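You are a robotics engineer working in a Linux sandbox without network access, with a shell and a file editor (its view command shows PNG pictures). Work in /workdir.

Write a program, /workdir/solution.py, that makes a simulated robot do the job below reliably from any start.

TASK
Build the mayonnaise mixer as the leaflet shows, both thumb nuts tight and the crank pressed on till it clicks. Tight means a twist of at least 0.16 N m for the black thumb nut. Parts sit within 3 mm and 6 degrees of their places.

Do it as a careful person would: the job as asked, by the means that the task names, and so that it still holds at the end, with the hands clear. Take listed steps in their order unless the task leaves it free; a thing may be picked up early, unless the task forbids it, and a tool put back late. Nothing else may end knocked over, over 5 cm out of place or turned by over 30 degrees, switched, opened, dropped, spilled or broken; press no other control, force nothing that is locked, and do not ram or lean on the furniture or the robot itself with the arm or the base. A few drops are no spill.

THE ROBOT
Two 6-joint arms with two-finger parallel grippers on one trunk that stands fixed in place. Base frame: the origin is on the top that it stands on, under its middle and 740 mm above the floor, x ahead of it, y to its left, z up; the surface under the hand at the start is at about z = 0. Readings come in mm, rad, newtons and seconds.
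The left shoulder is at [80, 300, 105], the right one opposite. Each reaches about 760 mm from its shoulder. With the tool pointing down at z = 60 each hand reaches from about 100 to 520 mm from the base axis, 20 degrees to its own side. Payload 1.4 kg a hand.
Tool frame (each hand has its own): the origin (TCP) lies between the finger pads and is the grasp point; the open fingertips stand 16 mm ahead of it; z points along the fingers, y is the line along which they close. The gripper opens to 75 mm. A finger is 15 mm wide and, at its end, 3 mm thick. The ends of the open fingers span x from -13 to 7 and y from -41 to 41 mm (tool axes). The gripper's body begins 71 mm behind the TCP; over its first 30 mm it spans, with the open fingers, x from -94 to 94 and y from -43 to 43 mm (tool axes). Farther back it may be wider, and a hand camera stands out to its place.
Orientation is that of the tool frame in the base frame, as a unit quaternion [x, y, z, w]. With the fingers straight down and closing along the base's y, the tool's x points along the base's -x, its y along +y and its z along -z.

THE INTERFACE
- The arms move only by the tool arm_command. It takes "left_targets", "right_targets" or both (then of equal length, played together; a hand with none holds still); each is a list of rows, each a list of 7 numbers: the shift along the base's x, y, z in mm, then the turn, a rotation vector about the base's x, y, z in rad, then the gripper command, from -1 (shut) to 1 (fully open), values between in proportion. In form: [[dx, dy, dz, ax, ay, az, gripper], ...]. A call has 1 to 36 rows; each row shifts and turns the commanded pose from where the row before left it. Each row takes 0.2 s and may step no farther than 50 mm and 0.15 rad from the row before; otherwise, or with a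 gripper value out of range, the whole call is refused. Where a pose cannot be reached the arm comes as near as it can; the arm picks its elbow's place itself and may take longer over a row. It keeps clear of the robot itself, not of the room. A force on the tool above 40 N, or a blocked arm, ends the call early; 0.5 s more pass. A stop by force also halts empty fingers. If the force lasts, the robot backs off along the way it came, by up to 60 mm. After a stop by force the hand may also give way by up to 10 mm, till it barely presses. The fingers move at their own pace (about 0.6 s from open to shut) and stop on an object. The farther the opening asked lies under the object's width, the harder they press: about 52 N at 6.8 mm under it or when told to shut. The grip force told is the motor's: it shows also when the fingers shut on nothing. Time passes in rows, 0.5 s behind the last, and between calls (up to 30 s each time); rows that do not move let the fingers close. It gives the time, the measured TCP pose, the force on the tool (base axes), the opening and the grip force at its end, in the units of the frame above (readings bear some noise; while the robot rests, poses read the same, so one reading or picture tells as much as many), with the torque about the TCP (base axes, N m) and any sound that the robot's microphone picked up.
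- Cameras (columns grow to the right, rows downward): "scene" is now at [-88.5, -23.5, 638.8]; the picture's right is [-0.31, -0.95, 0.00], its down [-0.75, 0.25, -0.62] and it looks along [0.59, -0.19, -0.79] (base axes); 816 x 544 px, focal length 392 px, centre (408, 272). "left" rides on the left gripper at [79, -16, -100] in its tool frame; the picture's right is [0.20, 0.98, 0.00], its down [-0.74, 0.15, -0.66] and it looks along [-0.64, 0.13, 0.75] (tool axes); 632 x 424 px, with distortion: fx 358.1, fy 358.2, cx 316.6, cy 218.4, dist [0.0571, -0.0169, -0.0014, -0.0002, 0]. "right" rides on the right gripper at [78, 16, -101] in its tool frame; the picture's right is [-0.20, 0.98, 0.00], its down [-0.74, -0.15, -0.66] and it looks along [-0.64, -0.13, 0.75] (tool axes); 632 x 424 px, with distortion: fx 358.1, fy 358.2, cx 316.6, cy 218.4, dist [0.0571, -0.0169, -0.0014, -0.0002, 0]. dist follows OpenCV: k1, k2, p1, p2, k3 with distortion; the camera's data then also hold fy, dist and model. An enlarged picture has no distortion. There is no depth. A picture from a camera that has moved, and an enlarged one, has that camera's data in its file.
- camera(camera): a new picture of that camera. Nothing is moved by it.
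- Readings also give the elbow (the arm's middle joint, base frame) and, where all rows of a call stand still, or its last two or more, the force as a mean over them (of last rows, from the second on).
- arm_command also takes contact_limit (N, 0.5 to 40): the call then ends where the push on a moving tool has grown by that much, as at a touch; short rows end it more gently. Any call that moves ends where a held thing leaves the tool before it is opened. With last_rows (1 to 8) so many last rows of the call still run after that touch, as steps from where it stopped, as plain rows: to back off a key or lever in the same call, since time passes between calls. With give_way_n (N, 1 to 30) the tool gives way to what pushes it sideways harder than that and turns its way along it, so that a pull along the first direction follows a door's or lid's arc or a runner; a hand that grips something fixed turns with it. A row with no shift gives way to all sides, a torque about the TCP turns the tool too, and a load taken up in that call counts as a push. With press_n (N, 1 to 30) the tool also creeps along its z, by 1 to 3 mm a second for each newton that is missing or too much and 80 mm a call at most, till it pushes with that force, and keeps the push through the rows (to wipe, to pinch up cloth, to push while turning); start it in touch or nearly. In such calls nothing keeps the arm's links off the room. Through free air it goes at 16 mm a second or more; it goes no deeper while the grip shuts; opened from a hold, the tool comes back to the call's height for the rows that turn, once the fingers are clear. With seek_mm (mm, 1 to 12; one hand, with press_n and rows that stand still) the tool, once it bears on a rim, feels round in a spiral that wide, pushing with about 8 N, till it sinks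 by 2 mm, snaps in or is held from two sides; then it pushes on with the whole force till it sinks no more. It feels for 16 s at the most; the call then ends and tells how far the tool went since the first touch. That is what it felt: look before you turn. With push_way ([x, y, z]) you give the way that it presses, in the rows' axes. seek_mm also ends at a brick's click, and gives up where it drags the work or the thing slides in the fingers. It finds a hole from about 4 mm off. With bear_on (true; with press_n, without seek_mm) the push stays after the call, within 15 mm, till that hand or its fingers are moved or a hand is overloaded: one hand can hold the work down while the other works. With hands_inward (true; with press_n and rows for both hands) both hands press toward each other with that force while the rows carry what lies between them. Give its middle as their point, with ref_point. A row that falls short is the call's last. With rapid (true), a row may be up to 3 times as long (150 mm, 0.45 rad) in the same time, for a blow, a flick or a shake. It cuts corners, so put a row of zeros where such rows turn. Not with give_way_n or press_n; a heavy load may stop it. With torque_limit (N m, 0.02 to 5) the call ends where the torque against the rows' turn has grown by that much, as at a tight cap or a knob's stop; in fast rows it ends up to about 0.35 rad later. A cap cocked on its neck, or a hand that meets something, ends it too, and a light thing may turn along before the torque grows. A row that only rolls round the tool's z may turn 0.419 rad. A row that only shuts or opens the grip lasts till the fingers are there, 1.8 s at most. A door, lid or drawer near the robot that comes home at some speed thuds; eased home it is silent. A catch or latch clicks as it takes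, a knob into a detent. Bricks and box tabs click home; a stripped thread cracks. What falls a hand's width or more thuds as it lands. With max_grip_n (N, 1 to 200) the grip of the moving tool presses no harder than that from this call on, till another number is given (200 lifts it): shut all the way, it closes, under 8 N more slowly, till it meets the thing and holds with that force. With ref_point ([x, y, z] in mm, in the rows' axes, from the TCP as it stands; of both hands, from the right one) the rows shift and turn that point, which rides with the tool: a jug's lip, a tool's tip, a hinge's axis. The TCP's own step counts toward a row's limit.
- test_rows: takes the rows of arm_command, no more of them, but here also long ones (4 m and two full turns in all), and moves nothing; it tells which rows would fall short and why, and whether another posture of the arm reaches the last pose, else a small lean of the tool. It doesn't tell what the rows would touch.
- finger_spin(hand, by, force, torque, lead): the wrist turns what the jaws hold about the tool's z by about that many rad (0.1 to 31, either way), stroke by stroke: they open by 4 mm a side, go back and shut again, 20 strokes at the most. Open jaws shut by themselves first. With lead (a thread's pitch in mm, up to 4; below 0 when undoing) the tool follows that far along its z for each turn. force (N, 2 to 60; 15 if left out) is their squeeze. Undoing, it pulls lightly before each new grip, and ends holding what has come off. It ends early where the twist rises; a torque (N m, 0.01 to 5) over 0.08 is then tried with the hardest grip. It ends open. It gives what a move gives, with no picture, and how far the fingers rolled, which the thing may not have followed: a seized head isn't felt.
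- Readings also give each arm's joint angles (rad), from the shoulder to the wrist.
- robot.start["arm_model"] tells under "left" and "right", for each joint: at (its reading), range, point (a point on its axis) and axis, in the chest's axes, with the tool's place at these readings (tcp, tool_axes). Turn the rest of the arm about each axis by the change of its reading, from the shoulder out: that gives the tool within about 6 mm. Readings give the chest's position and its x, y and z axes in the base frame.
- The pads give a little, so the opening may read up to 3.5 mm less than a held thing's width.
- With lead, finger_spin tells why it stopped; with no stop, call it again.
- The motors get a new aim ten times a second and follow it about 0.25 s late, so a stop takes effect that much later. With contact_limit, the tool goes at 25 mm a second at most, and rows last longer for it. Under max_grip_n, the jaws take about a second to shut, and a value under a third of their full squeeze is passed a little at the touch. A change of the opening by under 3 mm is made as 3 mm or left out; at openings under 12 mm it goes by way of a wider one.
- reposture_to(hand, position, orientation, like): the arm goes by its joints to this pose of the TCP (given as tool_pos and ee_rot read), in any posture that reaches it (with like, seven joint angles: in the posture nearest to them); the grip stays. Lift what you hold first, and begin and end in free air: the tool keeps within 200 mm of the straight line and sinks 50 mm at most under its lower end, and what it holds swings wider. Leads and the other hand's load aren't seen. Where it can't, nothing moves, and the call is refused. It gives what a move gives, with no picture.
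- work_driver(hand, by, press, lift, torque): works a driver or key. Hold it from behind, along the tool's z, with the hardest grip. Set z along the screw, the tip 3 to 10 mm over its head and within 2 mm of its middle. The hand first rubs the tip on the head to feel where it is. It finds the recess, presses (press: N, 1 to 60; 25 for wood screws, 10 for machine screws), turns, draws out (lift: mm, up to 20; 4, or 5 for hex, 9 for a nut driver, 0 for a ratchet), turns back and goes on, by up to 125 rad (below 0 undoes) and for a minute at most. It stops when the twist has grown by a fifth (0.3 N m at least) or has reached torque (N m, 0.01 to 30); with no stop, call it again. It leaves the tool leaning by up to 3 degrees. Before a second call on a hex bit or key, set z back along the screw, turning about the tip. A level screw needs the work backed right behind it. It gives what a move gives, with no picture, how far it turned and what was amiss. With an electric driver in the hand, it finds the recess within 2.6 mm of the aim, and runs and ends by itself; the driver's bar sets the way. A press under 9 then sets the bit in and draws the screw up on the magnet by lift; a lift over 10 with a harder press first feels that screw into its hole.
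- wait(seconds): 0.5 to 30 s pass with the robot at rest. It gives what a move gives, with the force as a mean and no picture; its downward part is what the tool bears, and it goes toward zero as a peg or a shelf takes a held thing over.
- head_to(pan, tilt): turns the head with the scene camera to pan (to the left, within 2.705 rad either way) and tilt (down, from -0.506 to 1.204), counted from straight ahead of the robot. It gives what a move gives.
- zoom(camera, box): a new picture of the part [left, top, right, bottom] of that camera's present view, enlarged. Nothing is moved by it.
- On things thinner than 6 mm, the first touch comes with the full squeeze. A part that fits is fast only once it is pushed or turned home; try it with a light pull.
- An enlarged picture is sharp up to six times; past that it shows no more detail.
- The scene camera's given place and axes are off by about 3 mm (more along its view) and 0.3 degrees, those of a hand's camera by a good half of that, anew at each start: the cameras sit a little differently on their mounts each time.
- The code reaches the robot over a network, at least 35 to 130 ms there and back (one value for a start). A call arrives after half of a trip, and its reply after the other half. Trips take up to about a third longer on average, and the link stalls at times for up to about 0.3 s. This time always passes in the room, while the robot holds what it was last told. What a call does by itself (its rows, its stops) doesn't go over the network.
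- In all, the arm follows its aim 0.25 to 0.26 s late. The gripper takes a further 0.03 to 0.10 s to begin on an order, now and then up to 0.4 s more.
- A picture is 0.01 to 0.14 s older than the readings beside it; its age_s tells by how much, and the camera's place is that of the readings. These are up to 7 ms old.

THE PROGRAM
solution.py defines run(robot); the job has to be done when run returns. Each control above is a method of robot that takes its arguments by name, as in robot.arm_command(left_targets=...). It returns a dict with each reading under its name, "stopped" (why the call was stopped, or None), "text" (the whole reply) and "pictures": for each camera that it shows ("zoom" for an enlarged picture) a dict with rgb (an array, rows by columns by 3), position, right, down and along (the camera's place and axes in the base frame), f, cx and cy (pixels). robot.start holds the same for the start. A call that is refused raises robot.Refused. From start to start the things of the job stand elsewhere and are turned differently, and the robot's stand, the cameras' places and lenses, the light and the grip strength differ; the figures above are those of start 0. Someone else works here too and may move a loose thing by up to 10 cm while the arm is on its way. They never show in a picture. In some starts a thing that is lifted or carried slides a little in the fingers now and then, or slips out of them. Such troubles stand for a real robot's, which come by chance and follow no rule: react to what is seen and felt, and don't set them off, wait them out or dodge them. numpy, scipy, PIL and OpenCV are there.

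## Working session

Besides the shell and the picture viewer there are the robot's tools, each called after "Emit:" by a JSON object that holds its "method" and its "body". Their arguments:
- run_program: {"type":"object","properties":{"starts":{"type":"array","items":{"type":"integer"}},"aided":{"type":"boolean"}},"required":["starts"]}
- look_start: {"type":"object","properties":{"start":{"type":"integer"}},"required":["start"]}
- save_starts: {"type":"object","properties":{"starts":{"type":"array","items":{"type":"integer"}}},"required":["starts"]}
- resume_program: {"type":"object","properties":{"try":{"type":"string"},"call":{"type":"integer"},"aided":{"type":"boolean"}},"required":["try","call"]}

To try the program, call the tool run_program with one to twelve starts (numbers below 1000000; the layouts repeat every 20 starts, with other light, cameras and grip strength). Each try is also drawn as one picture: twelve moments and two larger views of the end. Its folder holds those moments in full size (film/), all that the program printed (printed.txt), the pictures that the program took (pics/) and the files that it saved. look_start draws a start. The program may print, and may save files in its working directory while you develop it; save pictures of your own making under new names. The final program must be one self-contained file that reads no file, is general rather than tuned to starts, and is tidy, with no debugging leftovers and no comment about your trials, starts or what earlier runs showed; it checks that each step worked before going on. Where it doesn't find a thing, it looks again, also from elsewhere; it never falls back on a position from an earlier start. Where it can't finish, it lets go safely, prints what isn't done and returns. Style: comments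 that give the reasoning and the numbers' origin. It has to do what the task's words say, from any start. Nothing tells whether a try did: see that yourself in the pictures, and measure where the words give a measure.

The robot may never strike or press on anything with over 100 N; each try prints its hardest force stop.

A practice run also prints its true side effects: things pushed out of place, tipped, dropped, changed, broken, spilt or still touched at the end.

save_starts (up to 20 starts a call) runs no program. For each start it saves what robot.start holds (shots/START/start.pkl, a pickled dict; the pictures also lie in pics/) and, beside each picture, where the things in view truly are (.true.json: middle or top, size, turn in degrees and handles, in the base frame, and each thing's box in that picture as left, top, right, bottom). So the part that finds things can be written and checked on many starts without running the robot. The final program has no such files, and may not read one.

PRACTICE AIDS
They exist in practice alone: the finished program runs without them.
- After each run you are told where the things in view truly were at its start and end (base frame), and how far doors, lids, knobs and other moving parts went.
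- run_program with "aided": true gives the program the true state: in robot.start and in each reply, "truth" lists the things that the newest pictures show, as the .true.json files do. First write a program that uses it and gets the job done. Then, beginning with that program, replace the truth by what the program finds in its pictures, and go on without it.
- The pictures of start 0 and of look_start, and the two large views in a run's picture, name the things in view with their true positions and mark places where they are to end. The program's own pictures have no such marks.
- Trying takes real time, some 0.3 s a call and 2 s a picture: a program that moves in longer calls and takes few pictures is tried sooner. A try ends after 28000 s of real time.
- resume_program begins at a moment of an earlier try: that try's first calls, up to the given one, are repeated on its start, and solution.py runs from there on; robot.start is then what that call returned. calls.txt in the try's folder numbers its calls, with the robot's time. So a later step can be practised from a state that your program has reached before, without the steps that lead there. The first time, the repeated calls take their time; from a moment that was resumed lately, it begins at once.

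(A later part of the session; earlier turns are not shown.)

```bash
cd /workdir; sed -n 1770,2240p /tmp/sol_built.py
```

```text
# ------------------------------------------------------------------ the job

PARK = np.array([-2.4, 0.35, 1.15, 1.45, np.pi / 2, 0])     # the right arm, out of the scene camera's view
WATCH = np.array([0.11, 0.09, 1.12, 1.36, 2.57, 1.91])      # the left camera looks at the stand from its side
HEAD_TURNS = ((-0.45, 0.85), (-0.25, 0.75), (-0.65, 0.95))  # the first has the board in the picture's middle
TRIES = 8                                                   # for each part
PITCH = 1.0                                                 # mm that a nut sinks in a turn
NUT_OPENING = KINDS["nut"].holds[0][3] + 2 * SIDE_GAP
# The pads slip on a nut's ribs at 0.02 N m for each N of grip, which caps the twist at about 0.6 N m.
NUT_GRIP = 30
TIGHT = 0.28                                                # N m: the 0.16 asked for, and 0.12 for the reading's error
# What the scene camera searches: the board with a hand's width round it, and the leaflet.
WORK_PLACE = np.array([(x, y, 0) for x in (110, 580) for y in (-720, 140)]
                      + [(x, y, 150) for x in (230, 560) for y in (-500, 100)] + [(710, y, 270) for y in (-470, -40)], float)


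class Job(Bench):
    """The right hand builds. The left one only holds its camera, as the parts lie beyond its reach."""

    # ---- getting about

    def travel(self, goal, opening=None, arm=None):
        """Go to that posture, and have the fingers that far open there; on the way they stay narrow."""
        arm = arm or self.arm
        if opening is not None and opening < arm.asked:
            arm.open_to(opening)
        arm.follow(eased(route(self, arm, goal)))
        if opening is not None and opening > arm.asked:
            arm.open_to(opening)

    def trim(self, body, goal, tolerance, point=np.zeros(3), yaw=False):
        """Take out what that point of the hand or its load is off to the side, with the wrist alone."""
        for _ in range(6):
            here = apply(body.T, point)
            miss, turned = apply(goal, point) - here, step_to(body.T, goal)[5] if yaw else None
            step = 0.8 * self.arm.wrist_step(here, miss, turned)
            if max(norm(miss[:2]), 100 * abs(turned or 0)) < tolerance or abs(step).max() < FINEST:
                break
            self.arm.follow([self.arm.q + step], learn=0.3)

    def bring(self, body, goal, tolerance=2.0, point=np.zeros(3), yaw=False):
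        """Bring the hand or its load to that pose, through free air."""
        arm = self.arm
        in_hand = inv(arm.tool.T) @ body.T
        goal = arm.forward(arm.posture(goal @ inv(in_hand))) @ in_hand
        # Friction alone makes it miss by up to 15 mm at first, and by 8 mm once its lag has been learnt.
        for allowed in (22, 12, 12, 12):
            miss = step_to(body.T, goal)
            if norm(miss[:2]) < 2.5 and abs(miss[2]) < max(tolerance, 1.5) and norm(miss[3:]) < deg(1.5):
                break
            arm.follow(arm.line(goal @ inv(in_hand)))
            if norm(step_to(body.T, goal)[:3]) > allowed:
                raise Upset("something is in the hand's way")
        self.trim(body, goal, tolerance, point, yaw)

    # ---- getting ready

    def fit_camera_to_fingers(self):
        """The camera sits a little differently each time; the open fingers in its picture tell how."""
        arm = self.arm
        fingers = [Body("finger", finger_outline(side), pose(Y * side * arm.opening / 2), arm.tool) for side in (1, -1)]
        fit([Picture(self.robot.start["pictures"]["right"], arm.camera)], fingers, {arm.camera: loose(1.7, 0.17)}, [], 12)

    def get_ready(self):
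        arm, watcher = self.arm, self.watcher
        self.fit_camera_to_fingers()
        arm.follow(eased([arm.q, PARK]))
        for pan, tilt in HEAD_TURNS:
            self.robot.head_to(pan=pan, tilt=tilt)
            self.head.T = camera_pose(self.robot.camera(camera="scene")["pictures"]["scene"])
            picture = self.enlarged("scene", WORK_PLACE, 0.5)
            self.find_fixtures(picture)
            if self.fixtures:
                break
        else:
            raise Upset("the stand isn't to be seen")
        self.find_parts(picture, 110)
        pictures = [picture]
        # Till its camera has placed it, a hand may be 25 mm off, so the first look is from high up.
        overview = pose(self.stand.T[:3, 3] + [-40, -215, 225], rot(Z * -0.7) @ rot(-Y * 0.35) @ rot(Z * 1.6) @ DOWN)
        for hand, posture, opening in ((watcher, WATCH, 3), (arm, arm.posture(overview), FULL_OPENING)):
            self.travel(posture, opening, hand)
            pictures.append(self.picture(hand.side))
            sure = self.place_camera(hand, pictures[-1])
        # Seen from three sides, things are placed better than from one.
        free = {part: doubt_at_rest(part) for part in self.parts if part.known}
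        free.update({self.head: loose(1, 0.1), watcher.tool: loose(4, 0.5), arm.tool: loose(4, 0.5), self.leaflet: loose(3, 1),
                     self.stand: loose(1, 0.01, z=0.01, yaw=0.5), self.board: loose(1, 0.01, z=0.01, yaw=0.5)})
        fit(pictures, self.things(), free, self.blockers(), 8)
        for hand in (watcher, arm):
            hand.learn_offset()

    # ---- finding things again

    def take_stock(self, wanted):
        """With the arm out of the way, see where everything is now. If the wanted part doesn't
        show, the other cameras look for it."""
        self.travel(PARK)
        picture = self.enlarged("scene", WORK_PLACE, 0.5)
        self.check_fixtures(picture)
        self.check_parts(picture)
        self.find_parts(picture, 110)
        if not wanted.known and norm((middle_of(wanted) - wanted.place[:3, 3])[:2]) < 60:
            # It was lost over its seat, and may have dropped into it.
            wanted.T, wanted.known = wanted.place @ up(wanted.kind.catch), True
            wanted.known = self.sight(wanted, loose(2, 3, z=6), middle_of(wanted)) and self.seen[wanted] > SURE
        spots = apply(self.board.T, list(itertools.product((-130, 0, 130), (-320, -160, 0, 160, 300), [BOARD_TOP])))
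        # First where the scene camera can't see, and near where the part last was.
        covered = hidden(spots, self.head.T[:3, 3], self.blockers())
        for spot in spots[np.argsort(norm(spots - middle_of(wanted), axis=1) - 200 * covered)]:
            if wanted.known:
                return
            posture = view_of(self, spot)
            if posture is not None:
                self.travel(posture, FULL_OPENING)
                self.look()
                picture = self.picture("right")
                self.find_parts(picture, 200)

    def back_off(self):
        """Draw the fingers back, or else lift them."""
        arm = self.arm
        for goal in (arm.tool.T @ up(-AWAY), up(AWAY) @ arm.tool.T, arm.tool.T @ up(-AWAY / 2)):
            if arm.room(arm.inverse(goal)) > 0:
                return arm.follow(arm.line(goal, 5), learn=0)

    def free_hand(self):
        """After an upset: put down what the fingers still hold, if there is a place for it, and get clear."""
        arm, part = self.arm, self.arm.held
        arm.aim_here()
        arm.lags = np.array([-FRICTION, FRICTION])
        if not part:
            arm.relax(opening=arm.opening + 9)
            self.back_off()
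        elif arm.opening < max(arm.grip - 3, 1.5):      # it has slipped out
            self.let_go(part, None)
            part.known = False
        elif part.caught or part.guided:
            self.let_go(part, part.bearer)
        else:
            if part.threaded or gaps(self, arm, arm.q[None], arm.opening)[2] < 10:
                arm.lift(lift_for(self, part))
            self.sight(part, loose(4, 8))
            stop = place_aside(self, part)
            if stop is not None:
                self.set_down(part, stop)

    # ---- taking a part

    def sight(self, part, doubt, point=None, guess=None):
        """Measure the part's pose anew. Returns whether it showed."""
        subjects = {part: doubt}
        if point is not None and isinstance(part.bearer, Part):
            subjects[part.bearer] = loose(0.4, 0.5, z=0.2, yaw=2 if part.bearer.kind.spins else 0.3)
        before = part.local
        self.look(subjects, point, guess)
        if self.seen.get(part, 0) < 0.55:
            part.local = before
        return self.seen.get(part, 0) >= 0.55

    def see(self, part, doubt, point=None, guess=None):
        """The same, where the part has to be there."""
        if not self.sight(part, doubt, point, guess):
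            part.known = part is self.arm.held
            raise Upset(f"the {part.name} isn't where it was")
        if point is not None and self.seen.get(self.stand, 1) < 0.45:
            raise Upset("the stand isn't where it was")

    def take(self, part, grasp, width):
        arm = self.arm
        self.travel(arm.posture(part.T @ grasp @ up(-BACK)), width + 2 * SIDE_GAP)
        for back, nearer in ((BACK, 22), (22, 0)):
            self.see(part, doubt_at_rest(part))
            self.bring(arm.tool, part.T @ grasp @ up(-back), 3)
            self.bring(arm.tool, part.T @ grasp @ up(-nearer), 3 if nearer else 1.5)
        part.failed.append(arm.tool.T)
        arm.open_to(0, max_grip_n=200)
        if not -min(4.5, 0.8 * width) < arm.opening - width < 2.5:
            raise Upset(f"the fingers didn't close on the {part.name} as they should")
        height = lift_for(self, part)
        if not part.threaded:
            part.came_from = part.T
        part.attach(arm.tool)
        arm.held, arm.grip = part, arm.opening
        # The jaws have pushed it to their middle.
        part.local = pose(-Y * apply(part.local, grasp[:3, 3])[1]) @ part.local
        if not part.caught:
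            arm.lift(height)
        self.see(part, loose(1.5, 3))

    # ---- putting it down

    def let_go(self, part, bearer):
        arm = self.arm
        arm.relax()
        part.attach(bearer)
        arm.held = None
        arm.open_to(arm.opening + 9)
        self.back_off()

    def set_down(self, part, stop):
        """Put the part down on the board, or back where it was."""
        arm, height = self.arm, lift_for(self, Body("", part.shape, stop))
        self.travel(arm.posture(up(height + 3) @ stop @ inv(part.local)))
        for gap in (height, 4):
            self.sight(part, loose(1.5, 2))
            self.bring(part, up(gap) @ stop, 1.5)
        arm.follow(arm.line(up(stop[2, 3] - part.T[2, 3] - 1.5) @ arm.tool.T, 2), learn=0)
        self.let_go(part, None)
        part.T = settled(part, stop)

    # ---- putting it in its place

    def over_seat(self, part, height):
        """The pose at that height over the seat that is nearest to the part's own, and the point of
        the part that is then level with the first thing that it has to go into or over."""
        seat = part.place @ up(height)
        yaw = rotvec(inv(seat) @ part.T)[2] if part.kind.spins else 0
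        tilt = min(part.kind.play, key=lambda tilt: abs(rotvec(inv(seat) @ part.T)[0] - deg(tilt)))
        return (seat @ turn(Z * yaw) @ turn(X * deg(tilt)),
                Z * np.clip(part.kind.guides[0] - height, 0, part.shape.skin[:, 2].max()))

    def line_up(self, part, height):
        for _ in range(3):
            goal, point = self.over_seat(part, height)
            self.bring(part, goal, 1, point, not part.kind.spins)
            self.see(part, loose(0.7, 1), apply(part.T, point))
            goal, point = self.over_seat(part, height)
            miss = step_to(part.T @ pose(point), goal @ pose(point))
            if norm(miss[:2]) < 1.5 and abs(miss[2]) < 2.5 and norm(miss[3:]) < deg(1.5):
                break
        self.trim(part, goal, 0.6, point, not part.kind.spins)

    def lower(self, part, height, stride):
        """Lower the part lightly to that height, or till something bears it."""
        arm, idle = self.arm, 0
        while part.height > height + 1 and idle < 2:
            before = part.height
            goal, point = self.over_seat(part, max(before - stride, height - 1))
            shift = apply(goal, point) - apply(part.T, point)
            arm.follow(arm.line(pose(shift) @ arm.tool.T, 2), learn=0, force=-2.0 * idle * Z)
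            idle = 0 if before - part.height > 0.7 else idle + 1
            goal, point = self.over_seat(part, part.height)

    def wriggle(self, part):
        """Turn the part to and fro under a light push: that frees a tight bore, and lets teeth mesh."""
        arm = self.arm
        path = arm.inverse(np.array([part.T @ turn(Z * yaw) @ inv(part.local) for yaw in deg([-5, -10, -15, -10, -5, 0, 5, 10, 15, 10, 5, 0])]))
        path = path[(arm.room(path) > 0) & (np.min(gaps(self, arm, path, arm.opening, [part])[:2], 0) > 0)]
        if len(path):
            arm.follow(path, learn=0, force=-3 * Z)
            arm.relax()

    def seat(self, part):
        """Thread the part over each of its guides in turn: by eye, and if that fails twice, by feel."""
        guides = part.kind.guides
        for guide, goal in zip(guides, [guide + HOVER for guide in guides[1:]] + [part.kind.catch]):
            for attempt in range(4):
                if part.height > guide - 2:
                    self.line_up(part, guide + HOVER)
                    self.lower(part, max(guide - 4, goal), 3)
                if part.height > guide - 2 and attempt > 1:
                    self.arm.seek()
                    self.see(part, loose(1.5, 2), middle_of(part))
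                if part.height < guide - 2:
                    self.lower(part, goal or -1, 8)
                    if part.height > goal + 2 and part.kind.spins:
                        self.wriggle(part)
                        self.lower(part, goal or -1, 8)
                # The last bit it drops by itself, once the fingers no longer hold it askew. So does a long
                # part that has locked on its pins, which pushing or pulling off its middle only makes worse.
                if part.height < min(goal + 3.5, guide - 2) or (part.guided and not part.kind.teeth):
                    break
                self.arm.relax()
                self.arm.lift(guide + HOVER - part.height)
                self.see(part, loose(1.5, 3), middle_of(part))
            else:
                raise Upset(f"the {part.name} doesn't go in")

    def carry(self, part):
        """Carry the part over its seat."""
        arm, grasp, height = self.arm, inv(part.local), part.kind.guides[0] + ABOVE
        goals, costs = part.goals()
        costs = costs + place_costs(self, part, goals, grasp, arm.grip + 1, height, care=0)
        if not np.isfinite(costs.min()):
            raise Upset(f"the {part.name} can't be put in as it is held")
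        self.travel(raised(arm, arm.posture(up(height) @ goals[costs.argmin()] @ grasp), 12))
        self.see(part, loose(1.5, 2), part.T[:3, 3])

    def see_let_go(self, part):
        """Measure a part that was let go. It straightens up, and may drop the last bit by itself."""
        part.T = self.over_seat(part, max(part.height, 0))[0] if part.kind.spins else part.T
        self.see(part, loose(3, 3), middle_of(part), {part: self.over_seat(part, part.kind.catch)[0]})

    # ---- making it fast

    def press_home(self, crank):
        """Press the crank on, harder each time, till it clicks. Push fits take 30 N at most, and
        some 6 N of each push are lost to the joints' friction."""
        arm = self.arm
        for force in (12, 20, 26, 31, 36, 40):
            if arm.clicked or arm.reply["right_ft_force"][2] > 32:
                break
            arm.push(force)
        arm.push(0)
        crank.fast = arm.clicked

    def circle_to(self, postures, end, **options):
        """Go along the stroke from wherever on it the hand is."""
        start = norm(postures - self.arm.q, axis=1).argmin()
        self.arm.follow(postures[start + 1:end + 1] if end > start else postures[end:max(start, end + 1)][::-1], **options)

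    def grip_nut(self):
        self.arm.open_to(0, max_grip_n=NUT_GRIP)
        if abs(self.arm.opening + 2 * SIDE_GAP - NUT_OPENING) > 3.5:
            raise Upset("the fingers didn't close on the nut as they should")

    def release_nut(self):
        self.arm.relax(opening=NUT_OPENING)
        self.arm.aim_here()                     # a torque limit shifts the robot's aim, the more so where it stops the hand

    def tighten(self, postures):
        """Turn the nut on in short steps till it is tight, and return the twist that it took. The same
        steps with open fingers first tell how much of the torque that is read is the joints' friction."""
        arm, friction = self.arm, {}
        first = max(len(postures) // 2 - 4, 0)
        self.circle_to(postures, first, learn=0.3)
        for step in range(first + 2, min(first + 7, len(postures))):
            self.circle_to(postures, step, learn=0)
            friction[step] = arm.twist
        self.circle_to(postures, first, learn=0.3)
        self.grip_nut()
        for step in friction:
            self.circle_to(postures, step, learn=0)
            twist = arm.twist - friction[step]
            if twist > TIGHT:
                break
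        self.release_nut()
        return twist

    def screw_down(self, nut):
        """Turn the nut, stroke by stroke, till it is tight."""
        arm = self.arm
        tools, door = longest_stroke(self, nut)
        sinks = PITCH * STROKE_STEP * (len(tools) - 1) / (2 * np.pi)       # in each stroke
        self.travel(arm.posture(up(nut.height) @ tools[door] @ up(-AWAY)), NUT_OPENING)
        self.see(nut, loose(1, 1))
        for back in (AWAY, 0):
            self.bring(arm.tool, up(nut.height) @ tools[door] @ up(-back))
        twist = 0
        for stroke in range(int((nut.height + 4) / sinks)):
            postures = arm.inverse(up(max(nut.height - sinks, 0)) @ tools)
            self.circle_to(postures, 0, learn=0.3)
            self.grip_nut()
            # At first a light push helps the thread to take.
            self.circle_to(postures, len(tools) - 1, learn=0, force=-2.0 * (stroke < 3) * Z, torque_limit=0.2)
            resists = arm.reply["stopped"]
            self.release_nut()
            nut.T = up(-np.clip(nut.height, 0, sinks)) @ nut.T
            if resists:
                twist = self.tighten(postures)
            if twist > TIGHT:
                break
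            if resists or stroke % 5 == 4:
                self.see(nut, loose(1, 1))
        self.circle_to(postures, door, learn=0.3)
        self.back_off()
        if twist <= TIGHT:
            raise Upset(f"the {nut.name} doesn't get tight")
        nut.fast = True
        print(f"The {nut.name} took a twist of {twist:.2f} N m.")

    # ---- all steps

    def pick_up(self, part):
        """Get the part into the hand in a way in which it can be built in."""
        # No part is put down quite as planned, so later moves may use up the room that the first one kept in hand.
        for care in (1, 0.7, 0.5, 0.3):
            plan = plan_move(self, part, care) or plan_move(self, part, care / 3) or plan_move(self, part, 0)
            if not plan:
                raise Upset(f"the {part.name} can't be taken as it lies")
            grasp, width, stop = plan
            self.take(part, grasp, width)
            if stop is None:
                return
            self.set_down(part, stop)
            self.see(part, doubt_at_rest(part))
            part.failed.pop()
        raise Upset(f"the {part.name} can't be brought to lie as it should")

    def put_in(self, part):
        if not self.arm.held:
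            self.pick_up(part)
        if part.caught:                         # from an earlier attempt: it only has to be turned the right way
            self.arm.follow(self.arm.line(part.place @ up(part.height) @ inv(part.local), 3), learn=0)
        else:
            self.carry(part)
            self.arm.clicked = False
            self.seat(part)
        if part.kind is KINDS["crank"] and not part.fast:
            self.press_home(part)
        self.let_go(part, part.bearer)
        self.see_let_go(part)

    def build_in(self, part):
        is_nut = part.kind is KINDS["nut"]
        if not part.known:
            raise Upset(f"the {part.name} isn't to be found")
        if part.threaded and not self.arm.held:         # an earlier attempt has left it there
            self.see(part, loose(2, 2), middle_of(part))
        if not (part.caught if is_nut else part.in_place and part.fast):
            self.put_in(part)
        if is_nut and part.caught:
            self.screw_down(part)
            self.see(part, loose(1.5, 1), middle_of(part))
        if not part.in_place:
            off, askew = part.miss()
            raise Upset(f"the {part.name} is {off:.1f} mm and {np.degrees(askew):.0f} degrees off its place")
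        if not part.fast:
            raise Upset(f"the {part.name} isn't fast")

    def see_to(self, part):
        """Build the part in; after an upset, put things in order and try again."""
        part.done = False
        for attempt in range(TRIES):
            try:
                if attempt:
                    self.free_hand()
                if (attempt or not part.known) and not self.arm.held:
                    self.take_stock(part)
                self.build_in(part)
                part.done = True
                return
            except (Upset, self.robot.Refused) as upset:
                print(f"{part.name}: {upset}")
        raise Upset(f"the {part.name} can't be built in")

    def build(self):
        for part in self.parts:
            self.see_to(part)
        # The crank turns at a touch, so it is looked at once more when the hand has left.
        self.travel(PARK)
        self.see_to(next(part for part in self.parts if part.kind is KINDS["crank"]))

    def withdraw(self):
        """Leave with empty hands, clear of the work."""
        arm = self.arm
        steps = [self.free_hand, lambda: arm.held and self.let_go(arm.held, None), lambda: self.travel(PARK)]
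        for step in steps[-1:] if all(part.done for part in self.parts) else steps:
            try:
                step()
            except (Upset, self.robot.Refused) as upset:
                print(f"On leaving: {upset}")


def run(robot):
    job = Job(robot)
    try:
        job.get_ready()
        job.build()
    except (Upset, robot.Refused) as upset:
        print(f"Stopping: {upset}")
    job.withdraw()
    left = [part.name for part in job.parts if not part.done]
    print(f"Not built in: {', '.join(left)}." if left else "The mixer is built.")
```

```bash
cd /workdir; grep -n "#DEV" dev/p*.py | cut -c1-220; awk 'length>120 && !/#DEV/ {print FILENAME":"FNR": "length}' dev/p*.py | wc -l; awk 'length>125 && !/#DEV/ {print FILENAME":"FNR": "$0}' dev/p*.py; cat /tmp/ed.py
```

```text
dev/p2_vision.py:1:from p1_geom import *  #DEV
dev/p3_kin.py:1:from p2_vision import *  #DEV
dev/p4_parts.py:1:from p3_kin import *  #DEV
dev/p5_arm.py:1:from p4_parts import *  #DEV
dev/p5_arm.py:2:from devlog import trace, record, checkpoint  #DEV
dev/p5_arm.py:38:        self.nominal = self.camera.local  #DEV
dev/p5_arm.py:132:            trace(self, rows[i:i + 36], aims[-1], options)  #DEV
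dev/p5_arm.py:149:        print('      aim_here', (self.read - here).round(3), self.reply['stopped'])  #DEV
dev/p5_arm.py:206:        print('      seek', self.reply["stopped"], [l for l in self.reply['text'].splitlines() if 'went since' in l or 'sound' in l])  #DEV
dev/p6_find.py:1:from p5_arm import *  #DEV
dev/p7_bench.py:1:from p6_find import *  #DEV
dev/p7_bench.py:84:        if len(results) > 2: print('      tries', [round(float(r[0]), 2) for r in results[1:]])  #DEV
dev/p7_bench.py:114:        before = arm.tool.T  #DEV
dev/p7_bench.py:120:            wb = self.watcher.tool.T  #DEV
dev/p7_bench.py:138:            print('      watcher', (apply(self.watcher.tool.T @ inv(wb), point) - point).round(1))  #DEV
dev/p7_bench.py:144:        n = record(" ".join(b.name for b in subjects), pictures, self.things(), self.blockers())  #DEV
dev/p7_bench.py:145:        d = step_to(before, arm.tool.T); print(f'    look {n} sure {sure:.2f} hand', d[:3].round(1), 'offset', np.degrees(arm.offset).round(1), {b.name: round(float(self.seen.get(b, -1)), 2) for b in 
dev/p7_bench.py:191:        print({b.name: [round(float(s.mean()), 2) for s in f] for b, f in found.items()})  #DEV
dev/p7_bench.py:236:                    free = self.has_room(part, 3)  #DEV
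dev/p7_bench.py:237:                    if DEBUG or score > .55: print('  ', part.name, round(score, 2), middle_of(part).round(), round(np.degrees(angle(T[:3, 2], Z))), free)  #DEV
dev/p7_bench.py:275:            if DEBUG: print('      cand', round(rough, 2), round(score, 2), middle_of(part).round(), round(np.degrees(angle(part.T[:3, 2], Z))))  #DEV
dev/p7_bench.py:277:DEBUG=0 #DEV
dev/p8_plan.py:1:from p7_bench import *  #DEV
dev/p9_job.py:1:from p8_plan import *  #DEV
dev/p9_job.py:39:            print('      trim', miss.round(1), np.degrees(step_to(body.T, goal)[3:]).round(1))  #DEV
dev/p9_job.py:53:            print('      bring', miss[:3].round(1), np.degrees(miss[3:]).round(1))  #DEV
dev/p9_job.py:67:        before = arm.camera.local  #DEV
dev/p9_job.py:69:        print('camera', step_to(before, arm.camera.local).round(3))  #DEV
dev/p9_job.py:85:        record("survey", [picture], self.things(), self.blockers())  #DEV
dev/p9_job.py:93:            print(hand.side, sure, np.degrees(hand.inverse(hand.tool.T) - hand.read).round(1))  #DEV
dev/p9_job.py:99:        record("three views", pictures, self.things(), self.blockers())  #DEV
dev/p9_job.py:102:        print('offset', np.degrees(arm.offset).round(1))  #DEV
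dev/p9_job.py:114:        record("stock", [picture], self.things(), self.blockers())  #DEV
dev/p9_job.py:131:                record("search", [picture], self.things(), self.blockers())  #DEV
dev/p9_job.py:169:        T0 = part.T  #DEV
dev/p9_job.py:171:        d = step_to(T0, part.T); print('      part', d[:3].round(1), np.degrees(d[3:]).round(1), 'at', middle_of(part).round(1))  #DEV
dev/p9_job.py:186:        print('   grasp', grasp[:3, 3].round(), (part.T @ grasp)[:3, 2].round(2), 'q', arm.inverse(part.T @ grasp).round(2))  #DEV
dev/p9_job.py:194:        print('   opening', arm.opening, width, arm.reply['right_finger_force'])  #DEV
dev/p9_job.py:247:            print('    lined up?', miss[:3].round(1), np.degrees(miss[3:]).round(1))  #DEV
dev/p9_job.py:262:            print('      lower', round(part.height, 1), (apply(goal, point) - apply(part.T, point))[:2].round(1), arm.reply['right_ft_force'])  #DEV
dev/p9_job.py:272:        print('      wriggle', len(path), round(part.height, 1))  #DEV
dev/p9_job.py:295:                print('      stuck', round(part.height, 1))  #DEV
dev/p9_job.py:315:        print('   seated', step_to(part.place, part.T).round(2), np.round(part.miss(), 2))  #DEV
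dev/p9_job.py:327:            print('      push', force, round(crank.height, 1), arm.reply['right_ft_force'], arm.clicked)  #DEV
dev/p9_job.py:359:            print('      twist', step, round(twist, 2), friction[step], arm.reply['right_ft_force'])  #DEV
dev/p9_job.py:370:        print('   stroke', len(tools), door)  #DEV
dev/p9_job.py:383:            print('      stroke', stroke, round(nut.height, 1), arm.twist, arm.reply['right_ft_force'], arm.reply['time_s'], resists)  #DEV
dev/p9_job.py:415:            checkpoint(self, part.name + ' again')  #DEV
dev/p9_job.py:425:            checkpoint(self, part.name + ' carried')  #DEV
dev/p9_job.py:454:            checkpoint(self, part.name)  #DEV
dev/p9_job.py:469:            if part.done: continue  #DEV
38
dev/p4_parts.py:45:     shape = Shape(4, 0.6).box((0, 8), (-210, 210), (0, 300), False).path((0, 210, 0), (0, 210, 300), (0, -210, 300), (0, -210, 0))
dev/p4_parts.py:133:     "beater": Kind(beater_shape(), [(0, 0, 112, 8, ROUND, 0), (0, 0, 80, 6, ROUND, 0.5)], guides=[108, 10], tilts=((0,), (88,)), down=(88,), teeth=4, plain=0.6),
dev/p4_parts.py:143:                   sides=(-15, -12, -9, 0, 9, 12, 15), play=(-8, -4, 0, 4, 8), guides=[41, 28, 20], yaws=np.arange(72) * np.pi / 36, spins=False,
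dev/p4_parts.py:146:                 [(0, 0, 2, 26.6, ROUND, 0)], guides=[14], catch=6, tilts=((0,), (90, 180)), tint=("black", ring_of(8, 10)), leans=True),
dev/p4_parts.py:148:                   tilts=((89, -89), (0,)), down=(0, 15, -15, 89, -89), spins=False, yaws=np.arange(36) * np.pi / 18, pinches=[17],
dev/p5_arm.py:66:                 q[~stuck] += np.linalg.lstsq(weights[:, None] * jacobian(q)[:, ~stuck], weights * step_to(self.forward(q), T), rcond=None)[0]
dev/p7_bench.py:79:             if score > 0.85 and (len(pictures) == 1 or all(sure > 0.6 * due - 5 for body, sure, due in views if body in judged)):
dev/p7_bench.py:104:             yield from ((10, {arm.tool: T}) for T in aim_camera(picture, arm.tool, bodies, self.blockers(), doubt + loose(3, 0.7)))
dev/p7_bench.py:152:         return np.median(picture.sample(picture.log, picture.project(points)) if len(points) else picture.log[::9, ::9].reshape(-1, 3), 0)
dev/p7_bench.py:182:             found = [search.shifted(body.shape, self.stand.T @ pose((dx, dy, 0)) @ moved(start, np.r_[0, 0, 0, Z * yaw]), 25, 2.5)
dev/p7_bench.py:223:             xs, ys = (np.linspace(cell / 2 - half, half - cell / 2, int(2 * half / cell) + 1) for half in BOARD_HALF + border)
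dev/p7_bench.py:251:             for s, tilt in itertools.product(np.arange(35 - BOARD_HALF[1 - axis], BOARD_HALF[1 - axis], 70), (22, 35, 47, 59)):
dev/p7_bench.py:253:                 starts += [resting(kind.shape, rot(np.cross(Z, out) * deg(tilt)) @ rot(Z * yaw), middle, 0) for yaw in kind.yaws]
dev/p7_bench.py:260:         found = sorted((search.shifted(kind.shape, T, 0.62 * cell, grain, kind.tint) for T in starts), key=lambda item: -item[0])
dev/p8_plan.py:37:     least[:, hand] = np.min([least[:, hand], ARM_BASE.distance(centres[:, hand].reshape(-1, 3) - arm.base).reshape(len(qs), -1),
dev/p8_plan.py:89:         more = np.array([raised(arm, start + (goal - start) * rng.integers(3) / 2 + rng.normal(0, 0.25, 6), rng.uniform(0, 200))
dev/p8_plan.py:143:     cost = np.where(room > joint_room(care), 4 * (0.18 - room).clip(0) + 0.15 * abs(qs[:, 0, 4:] - [np.pi / 2, 0]).sum(1), np.inf)
dev/p8_plan.py:208:     room = np.min([body.shape.distance(apply(inv(body.T), spots + Z * z)) - z / 2 for body in others for z in (0, 40, 80)], 0)
dev/p8_plan.py:224:     others = [resting(part.shape, rot(Z * yaw) @ part.T[:3, :3], spot, BOARD_TOP) for spot in free_spots(bench, part) for yaw in ROUND]
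dev/p9_job.py:96:         free.update({self.head: loose(1, 0.1), watcher.tool: loose(4, 0.5), arm.tool: loose(4, 0.5), self.leaflet: loose(3, 1),
dev/p9_job.py:267:         path = arm.inverse(np.array([part.T @ turn(Z * yaw) @ inv(part.local) for yaw in deg([-5, -10, -15, -10, -5, 0, 5, 10, 15, 10, 5, 0])]))
def sub(f,a,b,n=1):
    f='/workdir/dev/'+f
    s=open(f).read(); assert s.count(a)>=1,(f,a); open(f,'w').write(s.replace(a,b) if n==0 else s.replace(a,b,n))
def between(f,a,b,new):
    f='/workdir/dev/'+f
    s=open(f).read(); i=s.index(a); j=s.index(b,i) if b else len(s); open(f,'w').write(s[:i]+new+s[j:])
```

```bash
cd /workdir; cp -r dev /tmp/dev_backup_1; awk 'length>120 && length<=125 && !/#DEV/ {print FILENAME":"FNR": "$0}' dev/p*.py
```

```text
dev/p4_parts.py:17:         shape.turned([(7.9, FOOT_TOP), (7.9, POST_TOP), (3, POST_TOP), (3, ROD_TOP - 1), (2, ROD_TOP)], (x, 0), [0, 1, 4])
dev/p4_parts.py:153:                    [(0, 0, 57, 48, ROUND, 0), (0, 0, 22, 18, ROUND, 0.3)], guides=[20], tilts=((0,), (72, 180)), down=(72,)),
dev/p4_parts.py:231:     return [jar, bridge, *beaters, *gears, large, strap, *nuts, crank, funnel, Part("drip pin", "pin", funnel, (0, 0, 23))]
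dev/p5_arm.py:148:                                           orientation=reply[self.side + "_ee_rot"], like=reply[self.side + "_joint angles"]))
dev/p5_arm.py:205:         self.take(self.robot.arm_command(**{self.side + "_targets": [still] * 2}, press_n=8, seek_mm=4, push_way=[0, 0, -1]))
dev/p6_find.py:141:     return max(-one.shape.distance(apply(inv(one.T) @ other.T, other.shape.skin)).min() for one, other in ((a, b), (b, a)))
dev/p7_bench.py:126:         free.update({body: loose(0.5, 0.2, z=0.1, yaw=1) for body in bodies if body in self.parts and body.parent is None})
dev/p7_bench.py:136:             self.fit_best(pictures, bodies, built, {**free, self.stand: FLAT, arm.tool: loose(5, 1)}, [(14, {}), (30, {})])
dev/p7_bench.py:157:         for bearer, level in ((self.foot, BOARD_TOP + FOOT_TOP), (self.rests, REST_TOP), (self.board, BOARD_TOP), (None, 0)):
dev/p7_bench.py:164:                 borne = bearer and bearer.shape.distance(apply(inv(bearer.T), [[*middle_of(part)[:2], level - 5]]))[0] < 0
dev/p7_bench.py:190:                                             self.head: loose(0.01, 0.3, z=6, yaw=0.01)}, bodies + [self.arm.bulk], reach)
dev/p7_bench.py:197:         self.fit_best([picture], [self.board, self.rack], [self.board, self.rack], {self.board: FLAT}, [(6, {}), (24, {})])
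dev/p7_bench.py:212:                 part.known = self.fit_best([picture], [part], [part], {part: doubt_at_rest(part)}, [(6, {}), (16, {})]) > 0.6
dev/p9_job.py:17:                       + [(x, y, 150) for x in (230, 560) for y in (-500, 100)] + [(710, y, 270) for y in (-470, -40)], float)
dev/p9_job.py:68:         fit([Picture(self.robot.start["pictures"]["right"], arm.camera)], fingers, {arm.camera: loose(1.7, 0.17)}, [], 12)
dev/p9_job.py:334:         self.arm.follow(postures[start + 1:end + 1] if end > start else postures[end:max(start, end + 1)][::-1], **options)
dev/p9_job.py:343:         self.arm.aim_here()                     # a torque limit shifts the robot's aim, the more so where it stops the hand
```

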